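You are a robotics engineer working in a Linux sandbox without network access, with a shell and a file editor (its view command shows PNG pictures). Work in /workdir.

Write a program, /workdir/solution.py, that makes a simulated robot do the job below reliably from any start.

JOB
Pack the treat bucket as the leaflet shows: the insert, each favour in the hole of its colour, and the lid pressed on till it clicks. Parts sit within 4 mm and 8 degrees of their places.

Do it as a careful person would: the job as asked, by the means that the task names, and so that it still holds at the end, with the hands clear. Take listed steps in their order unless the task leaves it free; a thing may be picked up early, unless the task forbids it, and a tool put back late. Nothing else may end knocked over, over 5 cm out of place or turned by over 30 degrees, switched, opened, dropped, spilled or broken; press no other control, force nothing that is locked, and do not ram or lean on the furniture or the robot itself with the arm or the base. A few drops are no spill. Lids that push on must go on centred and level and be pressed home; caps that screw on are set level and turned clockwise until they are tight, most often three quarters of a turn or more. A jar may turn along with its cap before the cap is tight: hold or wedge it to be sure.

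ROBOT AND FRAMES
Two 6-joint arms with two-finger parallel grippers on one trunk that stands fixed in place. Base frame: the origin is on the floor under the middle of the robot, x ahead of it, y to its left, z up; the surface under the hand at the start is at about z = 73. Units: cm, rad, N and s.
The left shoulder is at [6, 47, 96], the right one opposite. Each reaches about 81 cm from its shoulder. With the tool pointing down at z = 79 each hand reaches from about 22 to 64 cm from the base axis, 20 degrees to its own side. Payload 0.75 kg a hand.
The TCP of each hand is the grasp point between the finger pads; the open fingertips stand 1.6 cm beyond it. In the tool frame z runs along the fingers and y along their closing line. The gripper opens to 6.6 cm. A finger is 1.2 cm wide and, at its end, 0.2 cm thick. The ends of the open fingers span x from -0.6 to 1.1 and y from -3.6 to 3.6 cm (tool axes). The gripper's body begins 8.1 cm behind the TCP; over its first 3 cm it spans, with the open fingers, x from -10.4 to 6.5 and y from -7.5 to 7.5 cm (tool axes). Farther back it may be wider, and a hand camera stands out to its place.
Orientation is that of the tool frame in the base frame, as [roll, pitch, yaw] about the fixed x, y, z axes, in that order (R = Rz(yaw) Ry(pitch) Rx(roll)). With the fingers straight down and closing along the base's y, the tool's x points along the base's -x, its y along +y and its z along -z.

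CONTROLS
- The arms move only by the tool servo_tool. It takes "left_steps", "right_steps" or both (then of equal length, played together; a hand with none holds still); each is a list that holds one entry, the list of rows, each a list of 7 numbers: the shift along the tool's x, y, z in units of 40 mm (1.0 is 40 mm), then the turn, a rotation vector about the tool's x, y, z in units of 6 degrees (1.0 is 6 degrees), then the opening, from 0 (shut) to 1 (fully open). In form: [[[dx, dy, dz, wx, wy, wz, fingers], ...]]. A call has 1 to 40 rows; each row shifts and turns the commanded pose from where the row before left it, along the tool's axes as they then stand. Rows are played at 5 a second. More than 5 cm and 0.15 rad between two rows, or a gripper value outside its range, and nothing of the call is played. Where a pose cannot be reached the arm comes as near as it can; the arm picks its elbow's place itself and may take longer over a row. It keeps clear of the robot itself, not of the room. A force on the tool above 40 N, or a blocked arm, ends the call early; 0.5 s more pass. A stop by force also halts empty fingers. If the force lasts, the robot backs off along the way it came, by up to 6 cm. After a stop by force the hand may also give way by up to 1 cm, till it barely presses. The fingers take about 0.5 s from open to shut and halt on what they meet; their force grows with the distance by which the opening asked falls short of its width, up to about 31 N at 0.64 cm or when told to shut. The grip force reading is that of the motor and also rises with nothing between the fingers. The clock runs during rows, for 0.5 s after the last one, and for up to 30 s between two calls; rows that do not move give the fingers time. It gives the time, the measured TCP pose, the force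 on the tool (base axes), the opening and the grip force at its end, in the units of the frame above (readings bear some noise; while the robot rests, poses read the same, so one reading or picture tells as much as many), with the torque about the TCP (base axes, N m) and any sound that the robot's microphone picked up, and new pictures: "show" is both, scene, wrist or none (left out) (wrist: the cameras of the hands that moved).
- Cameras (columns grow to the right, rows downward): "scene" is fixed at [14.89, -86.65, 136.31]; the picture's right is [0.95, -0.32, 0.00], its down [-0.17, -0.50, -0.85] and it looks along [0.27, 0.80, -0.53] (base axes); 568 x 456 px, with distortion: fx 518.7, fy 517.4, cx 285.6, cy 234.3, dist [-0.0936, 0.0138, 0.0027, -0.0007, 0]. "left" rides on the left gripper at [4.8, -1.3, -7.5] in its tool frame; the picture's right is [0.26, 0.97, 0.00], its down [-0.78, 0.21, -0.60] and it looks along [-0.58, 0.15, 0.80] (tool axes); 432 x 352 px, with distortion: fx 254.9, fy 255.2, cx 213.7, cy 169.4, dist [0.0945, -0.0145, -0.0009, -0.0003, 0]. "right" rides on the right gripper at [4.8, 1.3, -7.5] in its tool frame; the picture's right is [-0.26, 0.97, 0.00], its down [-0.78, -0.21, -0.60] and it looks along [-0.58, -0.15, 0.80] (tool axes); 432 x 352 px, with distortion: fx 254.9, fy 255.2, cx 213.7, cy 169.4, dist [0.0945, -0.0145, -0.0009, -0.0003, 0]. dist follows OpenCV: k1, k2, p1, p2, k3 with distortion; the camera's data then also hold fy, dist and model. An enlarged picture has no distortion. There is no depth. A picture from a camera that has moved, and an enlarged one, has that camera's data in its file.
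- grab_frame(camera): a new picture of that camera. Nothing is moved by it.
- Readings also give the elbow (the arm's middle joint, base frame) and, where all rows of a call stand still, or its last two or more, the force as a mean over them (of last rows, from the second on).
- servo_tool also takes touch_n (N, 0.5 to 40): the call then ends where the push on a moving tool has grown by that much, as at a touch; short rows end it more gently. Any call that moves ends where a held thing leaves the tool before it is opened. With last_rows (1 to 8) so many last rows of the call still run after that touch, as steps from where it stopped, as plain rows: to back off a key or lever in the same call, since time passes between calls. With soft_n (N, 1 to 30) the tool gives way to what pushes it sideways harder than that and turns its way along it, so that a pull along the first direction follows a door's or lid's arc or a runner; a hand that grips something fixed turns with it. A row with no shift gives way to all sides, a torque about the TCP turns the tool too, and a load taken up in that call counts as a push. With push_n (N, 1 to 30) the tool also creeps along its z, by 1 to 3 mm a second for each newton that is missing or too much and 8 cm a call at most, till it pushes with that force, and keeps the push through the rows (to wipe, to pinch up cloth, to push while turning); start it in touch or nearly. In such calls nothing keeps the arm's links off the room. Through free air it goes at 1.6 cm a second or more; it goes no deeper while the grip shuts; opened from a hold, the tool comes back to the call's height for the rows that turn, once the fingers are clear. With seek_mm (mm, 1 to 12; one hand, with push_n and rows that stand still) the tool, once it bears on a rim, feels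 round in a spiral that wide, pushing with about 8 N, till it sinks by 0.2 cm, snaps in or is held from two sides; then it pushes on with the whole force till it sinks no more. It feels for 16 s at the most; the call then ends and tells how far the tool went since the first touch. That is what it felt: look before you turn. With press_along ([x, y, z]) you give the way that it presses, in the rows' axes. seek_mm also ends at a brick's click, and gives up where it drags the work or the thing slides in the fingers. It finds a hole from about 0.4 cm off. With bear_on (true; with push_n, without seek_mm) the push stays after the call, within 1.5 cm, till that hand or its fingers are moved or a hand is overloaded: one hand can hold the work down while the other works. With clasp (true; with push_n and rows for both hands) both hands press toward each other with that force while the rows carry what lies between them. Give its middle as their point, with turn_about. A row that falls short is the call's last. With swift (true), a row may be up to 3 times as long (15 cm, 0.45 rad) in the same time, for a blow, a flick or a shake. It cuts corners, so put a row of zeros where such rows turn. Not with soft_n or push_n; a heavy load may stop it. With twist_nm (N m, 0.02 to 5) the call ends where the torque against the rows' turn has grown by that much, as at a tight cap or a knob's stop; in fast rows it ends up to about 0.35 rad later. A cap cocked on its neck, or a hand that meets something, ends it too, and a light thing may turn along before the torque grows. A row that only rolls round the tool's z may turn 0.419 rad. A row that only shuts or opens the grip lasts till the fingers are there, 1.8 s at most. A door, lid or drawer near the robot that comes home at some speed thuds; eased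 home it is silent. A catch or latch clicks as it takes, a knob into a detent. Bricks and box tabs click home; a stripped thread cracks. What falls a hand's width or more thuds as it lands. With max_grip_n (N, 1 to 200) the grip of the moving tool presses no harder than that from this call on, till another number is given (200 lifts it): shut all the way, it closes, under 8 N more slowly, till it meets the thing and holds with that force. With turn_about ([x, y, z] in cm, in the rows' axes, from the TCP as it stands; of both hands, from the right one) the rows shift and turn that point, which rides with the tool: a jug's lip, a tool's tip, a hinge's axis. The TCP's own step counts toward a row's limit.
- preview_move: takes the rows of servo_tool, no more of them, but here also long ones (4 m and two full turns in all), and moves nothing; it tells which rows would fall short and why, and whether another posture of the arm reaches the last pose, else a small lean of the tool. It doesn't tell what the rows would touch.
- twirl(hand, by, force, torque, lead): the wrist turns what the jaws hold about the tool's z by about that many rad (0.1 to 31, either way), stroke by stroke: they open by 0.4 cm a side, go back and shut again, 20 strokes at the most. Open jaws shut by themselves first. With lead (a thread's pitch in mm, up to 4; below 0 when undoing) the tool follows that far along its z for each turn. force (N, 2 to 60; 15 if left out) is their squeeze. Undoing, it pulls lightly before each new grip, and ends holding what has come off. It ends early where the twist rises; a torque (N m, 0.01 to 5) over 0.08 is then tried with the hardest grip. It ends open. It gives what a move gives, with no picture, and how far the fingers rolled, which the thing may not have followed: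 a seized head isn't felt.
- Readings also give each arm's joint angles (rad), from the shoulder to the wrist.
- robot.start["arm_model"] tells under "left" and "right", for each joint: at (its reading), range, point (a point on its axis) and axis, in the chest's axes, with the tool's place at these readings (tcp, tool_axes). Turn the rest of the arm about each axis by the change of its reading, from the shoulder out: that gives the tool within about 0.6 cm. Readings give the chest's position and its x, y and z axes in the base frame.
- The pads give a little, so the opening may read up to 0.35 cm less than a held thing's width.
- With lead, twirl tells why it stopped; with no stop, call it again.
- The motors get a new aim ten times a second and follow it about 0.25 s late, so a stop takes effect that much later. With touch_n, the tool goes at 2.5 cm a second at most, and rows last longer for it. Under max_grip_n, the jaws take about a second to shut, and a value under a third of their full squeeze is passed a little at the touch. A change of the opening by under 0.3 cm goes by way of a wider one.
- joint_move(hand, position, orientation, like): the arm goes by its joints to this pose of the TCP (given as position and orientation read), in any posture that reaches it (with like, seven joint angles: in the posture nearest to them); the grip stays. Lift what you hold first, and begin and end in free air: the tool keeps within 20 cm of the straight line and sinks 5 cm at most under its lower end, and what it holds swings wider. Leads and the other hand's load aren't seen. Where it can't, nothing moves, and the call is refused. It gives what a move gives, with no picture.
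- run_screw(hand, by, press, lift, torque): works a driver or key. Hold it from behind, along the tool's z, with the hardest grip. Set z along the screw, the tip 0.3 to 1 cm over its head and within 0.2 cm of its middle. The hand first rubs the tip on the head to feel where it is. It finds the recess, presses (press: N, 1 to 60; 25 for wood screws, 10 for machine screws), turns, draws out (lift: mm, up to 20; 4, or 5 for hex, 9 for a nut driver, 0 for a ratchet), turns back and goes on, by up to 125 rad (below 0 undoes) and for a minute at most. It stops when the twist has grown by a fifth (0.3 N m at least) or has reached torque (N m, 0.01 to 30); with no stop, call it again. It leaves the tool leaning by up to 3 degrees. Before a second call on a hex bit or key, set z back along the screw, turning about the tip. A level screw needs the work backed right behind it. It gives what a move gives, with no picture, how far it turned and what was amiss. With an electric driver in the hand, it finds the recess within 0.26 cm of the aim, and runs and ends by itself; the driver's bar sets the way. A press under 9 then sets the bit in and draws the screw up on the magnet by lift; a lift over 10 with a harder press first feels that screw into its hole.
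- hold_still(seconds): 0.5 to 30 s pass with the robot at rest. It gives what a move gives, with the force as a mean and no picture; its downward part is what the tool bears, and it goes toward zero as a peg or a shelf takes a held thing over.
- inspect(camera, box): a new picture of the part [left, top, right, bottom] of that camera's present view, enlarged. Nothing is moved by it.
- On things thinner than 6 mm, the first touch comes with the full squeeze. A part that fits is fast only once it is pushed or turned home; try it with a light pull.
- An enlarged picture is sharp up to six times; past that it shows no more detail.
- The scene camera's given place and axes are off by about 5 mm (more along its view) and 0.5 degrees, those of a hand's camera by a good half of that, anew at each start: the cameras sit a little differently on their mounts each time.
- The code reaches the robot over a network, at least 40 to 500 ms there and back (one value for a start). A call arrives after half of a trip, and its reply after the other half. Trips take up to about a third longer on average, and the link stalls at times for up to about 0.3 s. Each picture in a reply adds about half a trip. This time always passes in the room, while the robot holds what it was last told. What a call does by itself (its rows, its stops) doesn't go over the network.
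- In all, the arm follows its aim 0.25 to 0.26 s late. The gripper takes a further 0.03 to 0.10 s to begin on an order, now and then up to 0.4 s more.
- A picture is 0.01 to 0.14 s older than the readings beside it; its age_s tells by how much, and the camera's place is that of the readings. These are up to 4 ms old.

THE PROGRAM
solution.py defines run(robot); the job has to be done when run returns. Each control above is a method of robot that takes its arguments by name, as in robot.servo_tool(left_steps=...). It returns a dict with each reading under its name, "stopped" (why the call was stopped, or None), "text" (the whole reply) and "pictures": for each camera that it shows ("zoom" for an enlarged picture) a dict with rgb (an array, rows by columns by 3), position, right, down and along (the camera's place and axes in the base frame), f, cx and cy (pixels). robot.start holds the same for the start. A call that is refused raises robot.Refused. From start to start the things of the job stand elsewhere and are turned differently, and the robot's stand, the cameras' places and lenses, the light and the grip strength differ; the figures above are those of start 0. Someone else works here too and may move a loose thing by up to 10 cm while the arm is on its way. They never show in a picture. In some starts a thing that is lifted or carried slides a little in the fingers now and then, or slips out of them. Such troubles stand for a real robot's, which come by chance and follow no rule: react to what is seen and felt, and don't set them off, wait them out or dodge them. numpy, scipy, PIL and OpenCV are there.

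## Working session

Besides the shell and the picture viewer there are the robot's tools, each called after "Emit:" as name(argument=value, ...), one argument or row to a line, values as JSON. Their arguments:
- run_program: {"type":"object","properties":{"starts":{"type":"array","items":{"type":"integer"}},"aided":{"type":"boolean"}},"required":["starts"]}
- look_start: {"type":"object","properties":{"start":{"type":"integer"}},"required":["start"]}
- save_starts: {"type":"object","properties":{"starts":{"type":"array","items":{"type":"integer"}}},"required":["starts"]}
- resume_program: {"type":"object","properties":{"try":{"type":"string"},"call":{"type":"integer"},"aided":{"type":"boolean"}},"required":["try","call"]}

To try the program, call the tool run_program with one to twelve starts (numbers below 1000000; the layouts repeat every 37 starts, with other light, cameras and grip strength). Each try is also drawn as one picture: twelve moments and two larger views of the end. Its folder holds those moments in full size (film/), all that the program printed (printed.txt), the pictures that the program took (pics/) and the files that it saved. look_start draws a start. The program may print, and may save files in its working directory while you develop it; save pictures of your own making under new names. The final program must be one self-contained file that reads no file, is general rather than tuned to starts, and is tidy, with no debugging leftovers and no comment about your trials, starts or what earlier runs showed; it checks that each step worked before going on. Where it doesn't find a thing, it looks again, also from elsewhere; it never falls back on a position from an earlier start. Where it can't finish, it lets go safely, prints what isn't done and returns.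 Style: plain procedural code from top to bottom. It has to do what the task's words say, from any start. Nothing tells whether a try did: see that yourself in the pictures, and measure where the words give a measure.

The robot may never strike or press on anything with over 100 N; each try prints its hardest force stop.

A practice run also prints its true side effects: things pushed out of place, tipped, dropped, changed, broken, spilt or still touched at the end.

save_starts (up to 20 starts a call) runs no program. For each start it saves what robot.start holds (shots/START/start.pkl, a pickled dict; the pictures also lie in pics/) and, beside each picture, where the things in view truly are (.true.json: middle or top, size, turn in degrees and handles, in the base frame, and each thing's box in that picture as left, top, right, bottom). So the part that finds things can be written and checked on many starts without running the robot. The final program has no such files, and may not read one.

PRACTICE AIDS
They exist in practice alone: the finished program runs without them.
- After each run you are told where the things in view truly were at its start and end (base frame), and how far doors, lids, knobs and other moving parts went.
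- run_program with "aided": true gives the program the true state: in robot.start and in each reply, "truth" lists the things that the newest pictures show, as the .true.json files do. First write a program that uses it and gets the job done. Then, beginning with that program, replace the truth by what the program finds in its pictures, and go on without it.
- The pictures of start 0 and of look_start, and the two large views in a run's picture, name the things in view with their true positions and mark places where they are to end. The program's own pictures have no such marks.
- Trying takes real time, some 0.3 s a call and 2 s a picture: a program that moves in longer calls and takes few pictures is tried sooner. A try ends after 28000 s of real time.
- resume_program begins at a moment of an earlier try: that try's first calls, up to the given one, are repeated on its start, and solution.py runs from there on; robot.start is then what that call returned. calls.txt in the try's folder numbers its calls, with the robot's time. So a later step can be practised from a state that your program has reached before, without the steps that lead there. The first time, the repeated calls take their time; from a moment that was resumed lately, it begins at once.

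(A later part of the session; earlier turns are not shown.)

```bash
cd /workdir; cat build.sh; wc -l src/*.py; cat src/10_model.py src/20_motion.py
```

```text
#!/bin/bash
cd /workdir && cat src/*.py "$@" dev/logwrap.py > solution.py && python -m py_compile solution.py && wc -l solution.py
  179 src/10_model.py
  157 src/20_motion.py
  204 src/30_vision.py
  171 src/35_find.py
  179 src/40_plan.py
  186 src/42_look.py
  124 src/45_choose.py
  380 src/50_main.py
 1580 total
"""Pack the treat bucket: the insert, the five favours, then the lid.

Both arms first calibrate their joints and cameras on the insert. Things are found in the hand cameras' pictures by
colour and measured by fitting their edges. A thing that no single hand can take to its place is set down in between.
Poses are 4 x 4 matrices in the base frame, in cm. A thing's origin is the middle of its foot, with z up its length.
"""
import contextlib
import itertools

import cv2
import numpy as np
from scipy.optimize import least_squares
from scipy.spatial.transform import Rotation

# The arms.
HANDS = ("left", "right")
SIDE = {"left": -1.0, "right": 1.0}
UPPER_ARM, FOREARM, WRIST_TO_TCP, ELBOW_OFFSET = 30.594, 30.0, 20.0, 0.1974
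FULL_OPENING = 6.6
STAND = (18.0, 90.0)     # how far ahead and up the arms keep away from the robot's own stand
SAG, FRICTION = np.array([0, -2, -8, 0, 0, 0]) / 1000, np.array([3, 4, 8, 5, 4.5, 4]) / 1000      # per joint, in rad
CAMERA = np.array([4.82, 1.28, -7.47])     # of the right hand, in the tool frame
# Sections of a finger: z, then its range in x, then its range in y beyond half the opening.
FINGER = np.array([[1.6, -0.3, 0.9, 0.0, 0.2], [0.0, -0.8, 1.3, 0.1, 1.0], [-2.0, -1.7, 1.7, 0.3, 2.0],
                   [-4.5, -2.6, 2.8, 0.45, 2.65], [-7.2, -2.0, 2.0, 0.7, 2.7]])

# Balls (x, y, z, radius) that cover the gripper's body: rail, camera, side mount and wrist.
BODY = np.array([[x, y, -8.6, 1.6] for x in (-1.3, 1.3) for y in np.linspace(-6.3, 6.3, 7)]
                + [[5.1, -1.3, -7.9, 1.4], [5.1, 1.3, -7.9, 1.4], [4.0, 0, -10.5, 2.2], [-9.2, 0, -11.2, 3.3],
                   [-5.5, 0, -11.2, 3.0], [-1.3, 0, -11, 3.6], [0, 0, -15, 3.8], [0, 0, -19, 3.8], [0, 0, -23, 3.8]])

# The kit. Favours are in the leaflet's order; holes are counted anticlockwise round the insert.
FAVOURS = {
    "crayon box": dict(size=(1.65, 3.55, 10.4), round=False, colour="blue", hole=0),
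    "sweet tube": dict(size=(2.9, 2.9, 10.8), round=True, colour="yellow", hole=4),
    "bubble tube": dict(size=(2.2, 2.2, 11.4), round=True, colour="purple", hole=3),
    "glow stick": dict(size=(1.6, 1.6, 11.8), round=True, colour="green", hole=2),
    "jelly bean box": dict(size=(2.15, 2.15, 10.8), round=False, colour="red", hole=1),
}
HOLE_CIRCLE, RING_WIDTH, DISC_HEIGHT = 4.61, 0.55, 5.45
RIM_RADIUS, RIM_HEIGHT, FLOOR_RADIUS = 8.7, 14.4, 6.9
# The upright parts of each thing, as (size, round). The last one is the part to grip.
PARTS = {name: [(favour["size"], favour["round"])] for name, favour in FAVOURS.items()}
PARTS.update(insert=[((14.8, 14.8, DISC_HEIGHT), True), ((2.2, 2.2, 12.0), True)],
             lid=[((18.2, 18.2, 0.9), True), ((2.05, 2.05, 3.7), True)],
             bucket=[((2 * RIM_RADIUS, 2 * RIM_RADIUS, RIM_HEIGHT), True)],
             holder=[((7.0, 28.7, 1.2), False)])
BOARD_Z, BOARD_SIZE, LEAFLET_SIZE = 73.9, (58.0, 86.0, 0.9), (19.3, 42.0, 26.5)
CLEAR_Z = BOARD_Z + RIM_HEIGHT + 2.5     # over everything but the leaflet
BOARD_FROM_HOLDER, LEAFLET_FROM_HOLDER, LEAFLET_LEAN = (-2.5, -27.1), (15.9, -27.1), 0.42
# Hue, its tolerance, and the least saturation.
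COLOURS = dict(blue=(219, 18, 0.42), red=(3, 10, 0.5), green=(108, 28, 0.3), purple=(276, 28, 0.28),
               yellow=(48, 10, 0.4), orange=(16, 11, 0.45), wood=(29, 8, 0.4), mat=(208, 35, 0.07))
DISC_COLOUR = np.array([0.238, 0.21, 0.212])
INSERT_FLOOR, BUCKET_FLOOR, LID_OVERLAP = 0.2, 0.9, 0.7

ARM = {}    # per hand: calibration, command and latest readings
POSE = {}   # per thing: where it was last seen or put
WORK = {}   # the robot, its latest reply, and what is packed


# ---------------------------------------------------------------- geometry

def turn(axis, angle):
    """Rotation about "x", "y" or "z"; an array of angles gives an array of poses."""
    angle = np.asarray(angle, float)
    i, j = {"x": (1, 2), "y": (2, 0), "z": (0, 1)}[axis]
    T = np.tile(np.eye(4), angle.shape + (1, 1))
    T[..., i, i] = T[..., j, j] = np.cos(angle)
    T[..., j, i] = np.sin(angle)
    T[..., i, j] = -np.sin(angle)
    return T


def shift(x=0.0, y=0.0, z=0.0):
    place = np.stack(np.broadcast_arrays(x, y, z), -1)
    T = np.tile(np.eye(4), place.shape[:-1] + (1, 1))
    T[..., :3, 3] = place
    return T


def frame(rotation, place):
    T = np.eye(4)
    T[:3, :3], T[:3, 3] = rotation, place
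    return T


def nudge(step):
    """The pose made of a shift and a rotation vector."""
    return frame(Rotation.from_rotvec(step[3:]).as_matrix(), step[:3])


def steps_of(T):
    """The inverse of nudge."""
    return np.concatenate([T[..., :3, 3], Rotation.from_matrix(T[..., :3, :3]).as_rotvec()], -1)


def inv(T):
    return np.linalg.inv(T)


def carry(T, points):
    return points @ np.swapaxes(T[..., :3, :3], -1, -2) + T[..., None, :3, 3]


def yaw_of(T):
    return np.arctan2(T[..., 1, 0], T[..., 0, 0])


def angle_between(a, b):
    return np.arccos(np.clip(np.sum(a * b, -1), -1, 1))


def circle(radius, z=0.0, n=48):
    a = np.arange(n) * 2 * np.pi / n
    return np.c_[radius * np.cos(a), radius * np.sin(a), np.full(n, z)]


def rectangle(a, b, z=0.0):
    return np.array([[a, -b, z], [a, b, z], [-a, b, z], [-a, -b, z]])


def mesh(*axes):
    return [grid.ravel() for grid in np.meshgrid(*axes, indexing="ij")]


def ramp(value, zero, one):
    return np.clip((value - zero) / (one - zero), 0, 1)


def chain(hand, q):
    """The tool's pose in the shoulder's frame for the six joint angles."""
    s, q = SIDE[hand], np.moveaxis(q, -1, 0)
    return (turn("z", s * q[0]) @ turn("y", q[1] + ELBOW_OFFSET) @ shift(z=UPPER_ARM) @ turn("y", q[2] - ELBOW_OFFSET)
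            @ shift(z=FOREARM) @ turn("z", s * q[3]) @ turn("y", q[4]) @ turn("z", s * q[5]) @ shift(z=WRIST_TO_TCP))


def unchain(hand, T):
    """The inverse of chain, with the elbow up and the wrist bent forward."""
    s, wrist = SIDE[hand], T[..., :3, 3] - WRIST_TO_TCP * T[..., :3, 2]
    d = np.minimum(np.linalg.norm(wrist, axis=-1), UPPER_ARM + FOREARM - 1e-3)
    swing = np.arctan2(wrist[..., 1], wrist[..., 0])
    slope = np.arctan2(np.hypot(wrist[..., 0], wrist[..., 1]), wrist[..., 2])
    upper = slope - np.arccos(np.clip((UPPER_ARM ** 2 + d * d - FOREARM ** 2) / (2 * UPPER_ARM * d), -1, 1))
    lower = slope + np.arccos(np.clip((FOREARM ** 2 + d * d - UPPER_ARM ** 2) / (2 * FOREARM * d), -1, 1))
    W = turn("y", -lower) @ turn("z", -swing) @ T
    return np.stack([s * swing, upper - ELBOW_OFFSET, lower - upper + ELBOW_OFFSET,
                     s * np.arctan2(W[..., 1, 2], W[..., 0, 2]), np.arccos(np.clip(W[..., 2, 2], -1, 1)),
                     s * np.arctan2(W[..., 2, 1], -W[..., 2, 0])], -1)


def forward(hand, q):
    return ARM[hand]["base"] @ chain(hand, q)


def inverse(hand, T):
    return unchain(hand, inv(ARM[hand]["base"]) @ T)


def stretch(hand, T):
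    """How far the wrist is from the shoulder."""
    return np.linalg.norm(T[..., :3, 3] - WRIST_TO_TCP * T[..., :3, 2] - ARM[hand]["base"][:3, 3], axis=-1)


def ease(hand, T):
    """How comfortably the arm holds a pose: about the cm to spare, below zero where it cannot."""
    q, d = inverse(hand, T), stretch(hand, T)
    return np.min([UPPER_ARM + FOREARM - 0.7 - d, d - 19, 10 * (1.15 - q[..., 1]), 10 * (2.2 - abs(q[..., 3])),
                   15 * (q[..., 4] - 0.3), 15 * (2.08 - q[..., 4]), 20 * (2.95 - abs(q[..., 5]))], 0)


def pointing(yaw, lean=0.0):
    """The tool pointing down, leant outward along yaw, with its camera on the inner side."""
    return turn("z", yaw) @ turn("y", np.pi - np.asarray(lean))


def bearing(hand, place):
    return np.arctan2(place[1] - ARM[hand]["shoulder"][1], place[0] - ARM[hand]["shoulder"][0])


# ---------------------------------------------------------------- moving

def read_pose(reply, hand):
    """The tool's pose as read, in the shoulder's frame."""
    return frame(Rotation.from_euler("xyz", reply[hand + "_orientation"]).as_matrix(),
                 reply[hand + "_position"] - ARM[hand]["shoulder"])


def note(reply):
    for hand in HANDS:
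        ARM[hand].update(q=unchain(hand, read_pose(reply, hand)), width=reply[hand + "_grip_width"])
    WORK["clicked"] |= any(sound in str(reply.get("heard")) for sound in ("snap", "click"))
    WORK["reply"] = reply
    return reply


def set_up(robot):
    start = robot.start
    POSE.clear()
    WORK.update(robot=robot, packed=[], clicked=False, dice=np.random.default_rng(0))
    for hand in HANDS:
        shoulder = np.add(start["arm_model"][hand]["point"][1], np.round(start["chest position"], 1))
        ARM[hand] = dict(shoulder=shoulder, base=shift(*shoulder), errors=np.zeros(18), balance=np.ones(3),
                         lens=start["pictures"][hand], opening=FULL_OPENING, holds=None, grasp=None, adrift=True,
                         drift=np.zeros((3, 6)))
        pose, picture = read_pose(start, hand), start["pictures"][hand]
        axes = Rotation.from_matrix(np.stack([picture["right"], picture["down"], picture["along"]], 1)).as_matrix()
        ARM[hand].update(command=pose, mount=frame(pose[:3, :3].T @ axes, CAMERA * [1, SIDE[hand], 1]))
    note(start)


def lag(hand, way, q):
    """How far the command has to be ahead of each joint to move it one way (1 or -1), or to leave it unstrained (0).
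    At the shoulder that grows with the leverage of the arm's weight."""
    leverage = np.sin(q[1] + ELBOW_OFFSET) + 0.6 * np.sin(q[1] + q[2])
    way = np.broadcast_to(way, 6).astype(int)
    return (SAG + FRICTION * way + ARM[hand]["drift"][way, np.arange(6)]
            + leverage * (0.009 * way - 0.014) * np.eye(6)[1])


def take_over(hand):
    """Command the pose that is read, so that the rows after it start from a known pose."""
    arm, robot = ARM[hand], WORK["robot"]
    arm["drift"] -= arm["drift"][0]
    pose = chain(hand, arm["q"] + lag(hand, 0, arm["q"]))
    with contextlib.suppress(robot.Refused):
        note(robot.joint_move(hand=hand, position=(pose[:3, 3] + arm["shoulder"]).tolist(),
                              orientation=Rotation.from_matrix(pose[:3, :3]).as_euler("xyz").tolist(),
                              like=np.insert(arm["q"], 2, 0).tolist()))
        arm.update(command=pose, adrift=False)


def joints(hand):
    return ARM[hand]["q"] + ARM[hand]["errors"][:6]


def tool(hand):
    """Where the tool truly is: the readings with the calibration applied."""
    return forward(hand, joints(hand))


def play(hand, poses, openings=None, **options):
    """Send the commanded pose through these poses, one row each. Tells whether it went all the way."""
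    arm, rows = ARM[hand], []
    for i, pose in enumerate(poses):
        if openings is not None:
            arm["opening"] = openings[i]
        parts = steps_of(inv(arm["command"]) @ pose)
        n = int(max(np.linalg.norm(parts[:3]) / 4.8, np.linalg.norm(parts[3:]) / 0.145)) + 1
        for k in range(n, 0, -1):
            step = steps_of(inv(arm["command"]) @ pose) / k
            rows.append([*(step[:3] / 4).tolist(), *(np.degrees(step[3:]) / 6).tolist(),
                         float(np.clip(arm["opening"] / FULL_OPENING, 0, 1))])
            arm["command"] = arm["command"] @ nudge(step)
    for i in range(0, len(rows), 40):
        reply = note(WORK["robot"].servo_tool(**{hand + "_steps": [rows[i:i + 40]]}, **options))
        if reply["stopped"] or "out of reach" in reply["text"]:
            arm.update(command=read_pose(reply, hand), adrift=True)
            return False
        if arm["holds"] and not holding(hand):
            return False
    return True


def follow(hand, path, **options):
    """Go through true joint angles. Friction makes each joint lag in the way it moves, so the command leads by that.
    Tells whether it went all the way, and the way that each joint went last."""
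    arm = ARM[hand]
    lead = unchain(hand, arm["command"]) - arm["q"]
    last, way, commands = joints(hand), np.zeros(6), []
    for q in path:
        moves = abs(q - last) > 0.002
        way = np.where(moves, np.sign(q - last), way)
        last = np.where(moves | (way * (q - last) > 0), q, last)
        lead = np.where(way != 0, lag(hand, way, q), lead)
        commands.append(last - arm["errors"][:6] + lead)
    return play(hand, list(chain(hand, np.array(commands))), **options), way


def learn_lag(hand, way):
    arm = ARM[hand]
    surprise = np.clip(unchain(hand, arm["command"]) - arm["q"] - lag(hand, way, arm["q"]), -0.012, 0.012)
    arm["drift"] += abs(way) * surprise * (0.45 + 0.15 * np.outer([0, 1, -1], way))


def glide(hand, goal, step=1.0, free=True, **options):
    """Move the tool in a straight line, by step cm a row. Tells whether it went all the way."""
    start = tool(hand)
    parts = steps_of(inv(start) @ goal)
    n = int(max(np.linalg.norm(parts[:3]) / step, np.linalg.norm(parts[3:]) / 0.05)) + 1
    arrived, way = follow(hand, inverse(hand, np.array([start @ nudge(parts * k / n) for k in range(1, n + 1)])), **options)
    if free and arrived:
        learn_lag(hand, way)
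    return arrived


def inch(hand, change, rows=1, **options):
    """Turn the joints by a little. One that turns back first takes up most of its play. Tells whether that ran."""
    arm = ARM[hand]
    lead = unchain(hand, arm["command"]) - arm["q"]
    way = np.sign(change) * (abs(change) > 0.0004)
    least = (lag(hand, 0, arm["q"]) + lag(hand, way, arm["q"])) / 2
    lead = np.where(way * (lead - least) < 0, least, lead)
    path = arm["q"] + lead + np.outer(np.arange(1, rows + 1) / rows, change * abs(way))
    return play(hand, list(chain(hand, path)), **options)


def settle(hand, goal, tolerance):
    """Bring the lowest point of the tool or its load to where the goal pose has it. The joints stick and slip, so the
    tolerance widens from step to step. Tells whether it came near."""
    tip = lowest_point(hand)[None]
    for within in np.linspace(tolerance, 0.5, 7):
        if np.linalg.norm(carry(goal, tip) - carry(tool(hand), tip)) < within:
            return True
        if not inch(hand, inverse(hand, goal) - joints(hand)):
            break
    return False


def lowest_point(hand):
    """The fingertips or the foot of what they hold, in the tool frame."""
    return ARM[hand]["grasp"][:3, 3] if ARM[hand]["holds"] else np.array([0, 0, FINGER[0, 0]])


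def set_opening(hand, opening, step=7.0):
    """Open or shut the fingers by step cm a row, the tool standing still."""
    arm = ARM[hand]
    n = int(abs(opening - arm["width"]) / step) + 1
    return play(hand, [arm["command"]] * n, np.linspace(arm["width"], opening, n + 1)[1:])


def finger_corners(opening):
    """The corners of both fingers in the tool frame."""
    return np.array([[[x, side * (opening / 2 + y), z] for z, *span in FINGER for x in span[:2] for y in span[2:]]
                     for side in (1, -1)])
```

```bash
cd /workdir; cat src/30_vision.py src/35_find.py
```

```text
# ---------------------------------------------------------------- pictures

def section(size, is_round, grow=0.0):
    """The outline of a part seen along its length, anticlockwise."""
    a, b = size[0] / 2 + grow, size[1] / 2 + grow
    if is_round:
        return circle(a, n=36 if a < 5 else 120)
    corners = rectangle(a, b)
    return np.linspace(corners, np.roll(corners, -1, 0), 9, endpoint=False, axis=1).reshape(-1, 3)


def hole_of(name):
    """A favour's hole in the insert's frame."""
    return turn("z", FAVOURS[name]["hole"] * 2 * np.pi / 5) @ shift(HOLE_CIRCLE, 0, DISC_HEIGHT)


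def skin(name):
    """Points all over the sides of a thing, and over its underside if that is wide."""
    sides = [section(size, is_round)[::3] + [0, 0, z] for size, is_round in PARTS[name]
             for z in np.linspace(0, size[2], int(size[2] / 1.8) + 2)]
    return np.vstack(sides + [circle(radius, n=24) for radius in np.arange(2, PARTS[name][0][0][0] / 2 - 1, 1.5)])


def lens_pose(hand, q, errors):
    """A camera's pose for joint readings and errors of the joints, the camera's mount and the arm's base."""
    return (shift(*ARM[hand]["shoulder"]) @ nudge(errors[12:]) @ chain(hand, q + errors[:6])
            @ ARM[hand]["mount"] @ nudge(errors[6:12]))


def eye(shot):
    """Where the camera truly was for a picture."""
    return lens_pose(shot["hand"], shot["q"], ARM[shot["hand"]]["errors"])


def pixels(lens, points):
    """Where points given in a camera's frame fall in its picture."""
    return points[..., :2] / np.maximum(points[..., 2:], 0.1) * lens["f"] + [lens["cx"], lens["cy"]]


def look(hand, points=None, near=None):
    """Take a picture with a hand's camera, enlarged on these points if any are given. near names a thing that is
    known to be in it."""
    arm = ARM[hand]
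    full = np.array(arm["lens"]["rgb"].shape[1::-1])
    low, high = np.zeros(2), full
    if points is not None:
        spots = np.clip(pixels(arm["lens"], carry(inv(lens_pose(hand, arm["q"], arm["errors"])), points)), 0, full)
        half = np.clip(np.max((spots.max(0) - spots.min(0) + 24) / full), 0.2, 1) * full / 2
        middle = np.clip((spots.max(0) + spots.min(0)) / 2, half, full - half)
        low, high = middle - half, middle + half
    picture = WORK["robot"].inspect(camera=hand, box=[int(v) for v in (*low, *high)])["pictures"]["zoom"]
    held = {arm["holds"]: tool(hand) @ arm["grasp"]} if arm["holds"] else {}
    return dict(hand=hand, q=arm["q"], width=arm["width"], held=held, near=near or arm["holds"], maps={},
                **{key: picture[key] for key in ("rgb", "f", "cx", "cy")})


def layer(shot, kind):
    """A map of a picture: its "rgb", where it is "open" to view, or how well it shows a colour."""
    maps, balance = shot["maps"], ARM[shot["hand"]]["balance"]
    if kind in maps:
        return maps[kind]
    if kind == "rgb":
        made = cv2.GaussianBlur(shot["rgb"].astype(np.float32), (0, 0), 0.7) * np.float32(balance / 255)
    elif kind == "hsv":
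        made = cv2.split(cv2.cvtColor(layer(shot, "rgb"), cv2.COLOR_RGB2HSV))
    elif kind == "open":
        made = np.ones(shot["rgb"].shape[:2], np.float32)
        to_camera = inv(ARM[shot["hand"]]["mount"] @ nudge(ARM[shot["hand"]]["errors"][6:12]))
        for finger in finger_corners(shot["width"]):
            cv2.fillConvexPoly(made, cv2.convexHull(pixels(shot, carry(to_camera, finger)).astype(np.int32)), 0)
    elif kind == "white":
        _, saturation, value = layer(shot, "hsv")
        made = ramp(saturation, 0.38, 0.26) * ramp(value, 0.3, 0.42) * (1 - layer(shot, "mat"))
    else:
        hue, saturation, value = layer(shot, "hsv")
        middle, width, least = COLOURS[kind]
        made = (ramp(abs((hue - middle + 180) % 360 - 180), 1.3 * width, 0.9 * width)
                * ramp(saturation, 0.7 * least, least) * ramp(value, 0.07, 0.13))
    maps[kind] = made
    return made


def sample(shot, kind, spots):
    """A map's values at pixels; zero outside the picture."""
    image = layer(shot, kind)
    flat = np.resize(spots.astype(np.float32), (spots.size // 2048 + 1, 1024, 2))
    values = cv2.remap(image, flat, None, cv2.INTER_LINEAR).reshape(-1, *image.shape[2:])
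    return values[:spots.size // 2].reshape(spots.shape[:-1] + image.shape[2:])


# ---------------------------------------------------------------- measuring by edges

def sides_of(polygon):
    """The middle, the direction and the outward normal of each side."""
    along = np.roll(polygon, -1, 0) - polygon
    way = along / np.linalg.norm(along, axis=1, keepdims=True)
    return polygon + along / 2, way, np.cross(way, [0, 0, 1])


def prism_edges(size, is_round, viewpoint, bottom=0.0, stripes=()):
    """The silhouette of an upright part, and the borders of its white stripes."""
    up, rounding = np.array([0.0, 0.0, 1.0]), 0.05 if is_round else 0.0
    polygon = section(size, is_round)
    middles, way, out = sides_of(polygon)
    sight = viewpoint - middles
    before = np.sum(sight * out, 1)
    facing = before / np.linalg.norm(sight[:, :2], axis=1) * (before.max() > 0.7)     # end on, no side shows
    edges = []
    for z, sign in ((bottom, -1), (size[2], 1)):
        rim = (facing > 0) != (sign * (viewpoint[2] - z) > 0)
        edges.append(((middles + z * up - rounding * (out + sign * up))[rim], way[rim], out[rim] + sign * up))
    heights = np.arange(bottom + 0.4, size[2] - (1.6 if is_round and stripes else 0.2), 0.4)[:, None] * up
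    for i in np.flatnonzero((facing > 0) != np.roll(facing > 0, 1)):
        edges.append((polygon[i] + heights, up + 0 * heights, out[i] + out[i - 1] + 0 * heights))
    front = (facing > 0.3) & (abs(out[:, 1]) * size[1] < 1.1 * size[0])     # narrow faces are plain
    for low, high in stripes:
        edges += [(middles[front] + z * up, way[front], sign * up + 0 * way[front]) for z, sign in ((low, 1), (high, -1))]
    return [np.vstack(column) for column in zip(*edges)]


def outline(name, viewpoint):
    """A thing's edges in its own frame: lists of the colour inside, points, directions and outward directions."""
    if name == "insert":
        rings = [(favour["colour"], *sides_of(carry(hole_of(other), section(*PARTS[other][0], RING_WIDTH))))
                 for other, favour in FAVOURS.items()]
        return rings + [("wood", *prism_edges(*PARTS[name][1], viewpoint, bottom=DISC_HEIGHT))]
    if name == "bucket":
        return [("white", *sides_of(circle(RIM_RADIUS, RIM_HEIGHT - 0.15, 120)))]
    if name == "lid":
        ring, knob = PARTS["lid"]
        middles, way, out = sides_of(circle(ring[0][0] / 2 - 0.65, ring[0][2], 60))
        return [("orange", *prism_edges(*ring, viewpoint)), ("orange", middles, way, -out),
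                ("green", *prism_edges(*knob, viewpoint, bottom=ring[0][2]))]
    size, is_round = PARTS[name][0]
    if name == "holder":
        return [("wood", *prism_edges(size, is_round, viewpoint))]
    label = (0.4, size[2] - 1.6) if is_round else (0.0, size[2])
    stripes = np.interp([[0.099, 0.144], [0.877, 0.902]], [0, 1], label).tolist()
    return [(FAVOURS[name]["colour"], *prism_edges(size, is_round, viewpoint, stripes=stripes))]


def unhidden(name, points, viewpoint, things):
    """Which of these points on a thing the other things leave in sight. The bucket's thin wall counts as thicker."""
    ways = viewpoint - points
    ways /= np.linalg.norm(ways, axis=1, keepdims=True)
    rays = points[:, None] + np.arange(0.3, 27, 0.7)[:, None] * ways[:, None]
    gaps = [gap_to_thing(rays, other, pose, slice(other == name, None)) - 0.15 * (other == "bucket")
            for other, pose in things.items() if other != "lid" and (other != name or name == "insert")]
    return np.min([np.ones(rays.shape[:2]), *gaps], (0, 2)) > 0


def edge_planes(name, shot, camera, pose, reach):
    """Look for a thing's edges within reach cm. Gives, per edge point in view, the point, the plane through the
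    camera in which the picture has it, and whether it was found there."""
    to_camera, columns = inv(camera) @ pose, []
    for colour, points, way, out in outline(name, inv(to_camera)[:3, 3]):
        rays = carry(to_camera, points)
        normals = np.cross(rays, way @ to_camera[:3, :3].T)
        normals *= np.sign(np.sum(normals * (out @ to_camera[:3, :3].T), 1, keepdims=True))
        across = normals[:, :2] / np.maximum(np.linalg.norm(normals[:, :2], axis=1, keepdims=True), 1e-9)
        spots = pixels(shot, rays)
        shown = sample(shot, "open", spots[:, None] + [[-4], [4]] * across[:, None]).min(1) > 0.9
        shown[shown] = unhidden(name, carry(pose, points[shown]), camera[:3, 3], {**POSE, **shot["held"], name: pose})
        if not shown.any():
            continue
        points, across, spots = points[shown], across[shown], spots[shown]
        span = int(np.clip(reach * shot["f"] / np.median(rays[shown, 2]), 2, 60))
        offsets = np.arange(-span - 3, span + 4)
        line = spots[:, None] + offsets[:, None] * across[:, None]
        rgb, inside = np.sqrt(sample(shot, "rgb", line)), sample(shot, colour, line)
        if name == shot["near"] and name in FAVOURS:      # where it is seen at a slant, its gloss hides its colour
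            inside = np.maximum(inside, 0.3)
        steps = np.linalg.norm(rgb[:, 2:] - rgb[:, :-2], axis=2)
        peaks = (steps[:, 2:-2] >= steps[:, 1:-3]) & (steps[:, 2:-2] > steps[:, 3:-1])
        merit = peaks * np.minimum(steps[:, 2:-2], 0.15) * np.maximum(inside[:, :-6], inside[:, 1:-5]) * (1 - 0.7 * inside[:, 6:])
        k, i = np.argmax(merit * (1 - 0.5 * abs(offsets[3:-3]) / span), 1), np.arange(len(points))
        a, b, c = steps[i, k + 1], steps[i, k + 2], steps[i, k + 3]
        edge = spots + (offsets[k + 3] + np.clip(0.5 * (a - c) / np.minimum(a - 2 * b + c, -1e-6), -1, 1))[:, None] * across
        planes = np.c_[across, -np.sum(across * (edge - [shot["cx"], shot["cy"]]), 1) / shot["f"]]
        planes = (planes / np.linalg.norm(planes, axis=1, keepdims=True)) @ camera[:3, :3].T
        columns.append((points, np.c_[planes, -planes @ camera[:3, 3]], merit[i, k] > 0.015))
    return [np.concatenate(column) for column in zip(*columns)] or [np.zeros((0, 3)), np.zeros((0, 4)), np.zeros(0, bool)]


def fit(name, shots, guess, spread, reach=0.8, credit=0.0):
    """Refine a pose on the edges in some pictures. spread tells how far each of its six steps may be off the guess.
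    Gives the pose; its support, the share of the edges in view that bear it out, in which one that is found a little
    off counts as credit; and the uncertainty of the six steps."""
    pose, cameras, prior = guess, [eye(shot) for shot in shots], np.diag(1 / np.square(spread))
    coarse = max(np.linalg.norm(guess[:3, 3] - camera[:3, 3]) / shot["f"] for camera, shot in zip(cameras, shots))
    for within in np.maximum(reach * np.array([1, 0.8, 0.6, 0.4, 0.25, 0.15]), max(0.15, 2 * coarse)):
        points, planes, found = [np.concatenate(column) for column in zip(
            *[edge_planes(name, shot, camera, pose, within) for camera, shot in zip(cameras, shots)])]
        for _ in range(5):
            miss = np.sum(planes[:, :3] * carry(pose, points), 1) + planes[:, 3]
            normals = planes[:, :3] @ pose[:3, :3]
            slopes = np.c_[normals, np.cross(points, normals)]
            weighted = slopes.T * found / (1 + (miss / (within / 4)) ** 2) ** 2 / (within / 4) ** 2
            doubt = np.linalg.inv(weighted @ slopes + prior)
            pose = pose @ nudge(-doubt @ (weighted @ miss + prior @ steps_of(inv(guess) @ pose)))
    support = np.sum(found * np.where(abs(miss) < max(0.06, coarse), 1, credit)) / max(len(found), 40)
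    return pose, support, np.sqrt(np.diag(doubt))


# ---------------------------------------------------------------- finding things

def probes(name):
    """Where a thing shows which colour (weight above zero) or does not: lists of colour, weight and points."""
    if name == "insert":
        return [(favour["colour"], 0.2, carry(hole_of(other), section(*PARTS[other][0], RING_WIDTH / 2)[::3]))
                for other, favour in FAVOURS.items()]
    if name == "bucket":
        return [("white", 1, circle(RIM_RADIUS - 0.6, RIM_HEIGHT, 24)), ("white", -0.9, circle(RIM_RADIUS + 0.8, RIM_HEIGHT, 24)),
                ("orange", 0.6, circle(RIM_RADIUS - 0.7, RIM_HEIGHT - 4, 12))]
    size, is_round = PARTS[name][0]
    if name == "lid":
        return [("orange", 0.7, circle(size[0] / 2 - 0.3, size[2], 24)), ("orange", -0.7, circle(size[0] / 2 - 2, size[2], 12)),
                ("mat", 0.15, circle(size[0] / 2 + 2, 0, 12)), ("green", 0.15, circle(0.3, 2.5, 3))]
    if name == "holder":
        return [("wood", 1, section(size, False, -0.7) + [0, 0, size[2]]), ("wood", -1, section(size, False, 1.2))]
    colour, radius = FAVOURS[name]["colour"], size[0] / 2
    core = np.vstack([circle(0.5 * radius, z, 3) for z in np.linspace(0.6, size[2] - 0.3, 8)])
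    around = np.vstack([circle(size[1] / 2 + 1.5, z, 6) for z in np.linspace(-1, size[2] + 1, 4)])
    return [(colour, 1.3, core), (colour, -0.8, around)]


def likeness(shots, pattern, places, turned):
    """How well the pictures show a pattern of probes, turned one way, at each of these places."""
    total = np.zeros(len(places))
    for colour, weight, points in pattern:
        points, shown, hits = places[:, None] + carry(turned, points), 0, 0
        for shot in shots:
            spots = pixels(shot, carry(inv(eye(shot)), points))
            in_view = sample(shot, "open", spots)
            shown, hits = shown + in_view.mean(1), hits + (in_view * sample(shot, colour, spots)).mean(1)
        total += weight * hits / np.maximum(shown, 0.8)
    return total


def search(name, shots, places, turns):
    """The likeliest poses among all these places and turns, as (likeness, pose)."""
    pattern, found = probes(name), []
    first = [(pattern[0][0], 1, pattern[0][2][::7])]
    for turned in turns:
        kept = places[np.argsort(-likeness(shots, first, places, turned))[:1200]]
        scores = likeness(shots, pattern, kept, turned)
        found += [(scores[i], shift(*kept[i]) @ turned) for i in np.argsort(-scores)[:150]]
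    return found


def ring_pairs(shot):
    """Poses of the insert that put two of its rings on two patches of their colours, as (likeness, pose)."""
    camera, patches, found = eye(shot), [], []
    drop = BOARD_Z + DISC_HEIGHT - camera[2, 3]
    for name, favour in FAVOURS.items():
        mask = (layer(shot, favour["colour"]) > 0.4).astype(np.uint8)
        for x, y, w, h, area in cv2.connectedComponentsWithStats(mask)[2][1:]:
            ray = camera[:3, :3] @ [(x + w / 2 - shot["cx"]) / shot["f"], (y + h / 2 - shot["cy"]) / shot["f"], 1]
            if area > 15 and 1.5 < max(w, h) / shot["f"] * drop / ray[2] < 7:
                patches.append((complex(*hole_of(name)[:2, 3]), complex(*ray[:2]) * drop / ray[2]))
    for (a, p), (b, q) in itertools.combinations(patches, 2):
        if a != b and 0.78 < abs((q - p) / (b - a)) < 1.25:
            scale, yaw = abs((q - p) / (b - a)), np.angle((q - p) / (b - a))
            middle = p / scale - a * np.exp(1j * yaw)
            place = camera[:3, 3] + [middle.real, middle.imag, drop / scale - DISC_HEIGHT]
            found.append((likeness([shot], probes("insert"), place[None], turn("z", yaw))[0], shift(*place) @ turn("z", yaw)))
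    return found


def stands(pose):
    return pose[2, 2] > 0.97


def leeway(name, pose, slack=1.5):
    """How far a thing at rest may be from a guess of its pose: by slack sideways, but little in height and tilt."""
    upward = abs(pose[2, :3]) > 0.7
    spread = np.r_[np.where(upward, 0.25 if stands(pose) else 0.6, slack), np.where(upward, 0.3, 0.015 if stands(pose) else 0.06)]
    return spread * [1, 1, 1, 1, 1, 0.01 if PARTS[name][0][1] and name != "insert" else 1]


def variants(name, pose):
    """The turns and flips of a thing that look much alike from afar."""
    size, is_round = PARTS[name][0]
    if name == "insert" and name in WORK["packed"]:
        return list(pose @ turn("z", np.arange(36) * np.pi / 18))
    if name not in FAVOURS or (is_round and stands(pose)):
        return [pose]
    if stands(pose):
        return list(pose @ turn("z", np.arange(6) * np.pi / (12 if size[0] == size[1] else 6)))
    ends = [pose, pose @ shift(z=size[2]) @ turn("x", np.pi)]
    return ends + [end @ turn("z", np.pi / 2) for end in ends if size[0] != size[1]]


def best_fit(name, shots, guesses, spread=None):
    """Fit the likeliest distinct guesses. Gives the pose with the most support, and that support."""
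    tried, results = [], [(None, 0.0)]
    for score, pose in sorted(guesses, key=lambda guess: -guess[0]):
        ends = carry(pose, np.array([[0, 0, 0], [3, 0, 10]]))
        if score < 0.25 or len(tried) == 4 or max(support for _, support in results) > 0.8:
            break
        if all(np.abs(ends - other).max() > 1.2 for other in tried):
            tried.append(ends)
            results += [fit(name, shots, guess, leeway(name, guess) if spread is None else spread, 1.0)[:2]
                        for guess in variants(name, pose)]
    return max(results, key=lambda result: result[1])


def table_places(margin=0.0):
    """A grid of places all over the board and up to margin beyond its ends; until it is found, all over the table."""
    x, y = mesh(np.arange(14, 76, 0.6), np.arange(-64, 60, 0.6))
    places = np.c_[x, y, np.full(len(x), BOARD_Z)]
    if "holder" not in POSE:
        return places
    on_board = abs(carry(inv(POSE["holder"] @ shift(*BOARD_FROM_HOLDER)), places)[:, :2])
    return places[np.all(on_board < np.divide(BOARD_SIZE[:2], 2) + [0, margin], 1) & (gap_to_room(places + [0, 0, 4]) > 0)]


def apart(places, place):
    """The distance of places from another one, seen from above."""
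    return np.linalg.norm((places - place)[..., :2], axis=-1)


def locate(name, shots, places=None, least=0.4):
    """Search pictures for a thing, standing or else lying, at some places. Gives its pose, or None if it has less
    support than least."""
    size = PARTS[name][0][0]
    if name == "insert":
        pose, support = best_fit(name, shots, sum(map(ring_pairs, shots), []), [1.5, 1.5, 3, 0.1, 0.1, 0.2])
    elif name == "holder":
        pose, support = best_fit(name, shots, search(name, shots, places[::2], turn("z", np.arange(-0.48, 0.5, 0.06))))
    else:
        pose, support = best_fit(name, shots, search(name, shots, places, [np.eye(4)]))
    if name in FAVOURS and support < 0.7:
        lying = turn("z", np.arange(16) * np.pi / 16) @ turn("y", np.pi / 2) @ shift(z=-size[2] / 2)
        other = best_fit(name, shots, search(name, shots, places + [0, 0, size[0] / 2 - 0.4], lying))
        pose, support = max((pose, support), other, key=lambda result: result[1])
    dbg('locate', name, None if pose is None else pose[:3, 3], None if pose is None else pose[:3, 2], float(support))
    return pose if support > least else None


# ---------------------------------------------------------------- calibrating

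def balance_colours(shot, pose):
    """Set a camera's white balance by the insert's dark disc."""
    spots = pixels(shot, carry(inv(eye(shot)) @ pose, circle(7.0, DISC_HEIGHT)))
    gains = DISC_COLOUR / np.median(sample(shot, "rgb", spots)[sample(shot, "open", spots) > 0.9], 0)
    ARM[shot["hand"]]["balance"] *= (gains / gains.mean()) ** 0.5


def calibrate(sightings):
    """Fit both arms' errors and the insert's place to its sightings: (hand, joint readings, the insert in the camera's
    frame, its uncertainty). Tells whether they agree, as they do unless the insert has been moved in between."""
    hands, angles, seen, doubts = (np.array(column) for column in zip(*sightings))
    doubts = np.hypot(doubts, [0.02, 0.02, 0.03, 0.001, 0.001, 0.001])
    usual = np.tile([0.01, 0.005, 0.007, 0.04, 0.04, 0.04, 0.2, 0.2, 0.35, 0.004, 0.004, 0.004,
                     0.6, 0.6, 0.6, 0.005, 0.005, 0.005], 2)

    def residuals(x):
        cameras = np.zeros_like(seen)
        for hand, errors in zip(HANDS, x[:36].reshape(2, 18)):
            cameras[hands == hand] = lens_pose(hand, angles[hands == hand], errors)
        misfits = steps_of(inv(shift(*x[36:38], BOARD_Z) @ turn("z", x[38])) @ cameras @ seen) / doubts
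        return np.r_[np.ravel(misfits / (1 + np.mean(misfits ** 2, 1, keepdims=True) / 9) ** 0.25), x[:36] / usual]

    x = np.r_[ARM["left"]["errors"], ARM["right"]["errors"], POSE["insert"][:2, 3], yaw_of(POSE["insert"])]
    result = least_squares(residuals, x, x_scale="jac", max_nfev=20)
    dbg('calib', hands[-1], np.sqrt(np.mean(result.fun[:-36].reshape(-1, 6) ** 2, 1)), float(abs(result.fun[-36:]).max()), float(np.sum(result.fun[-36:] ** 2)), result.x[36:])
    if np.mean(result.fun[:-36].reshape(-1, 6) ** 2, 1).max() > 16 or abs(result.fun[-36:]).max() > 5:
        return False
    for hand, errors in zip(HANDS, result.x[:36].reshape(2, 18)):
        ARM[hand].update(errors=errors, base=shift(*ARM[hand]["shoulder"]) @ nudge(errors[12:]))
    POSE["insert"] = shift(*result.x[36:38], BOARD_Z) @ turn("z", result.x[38])
    return True
```

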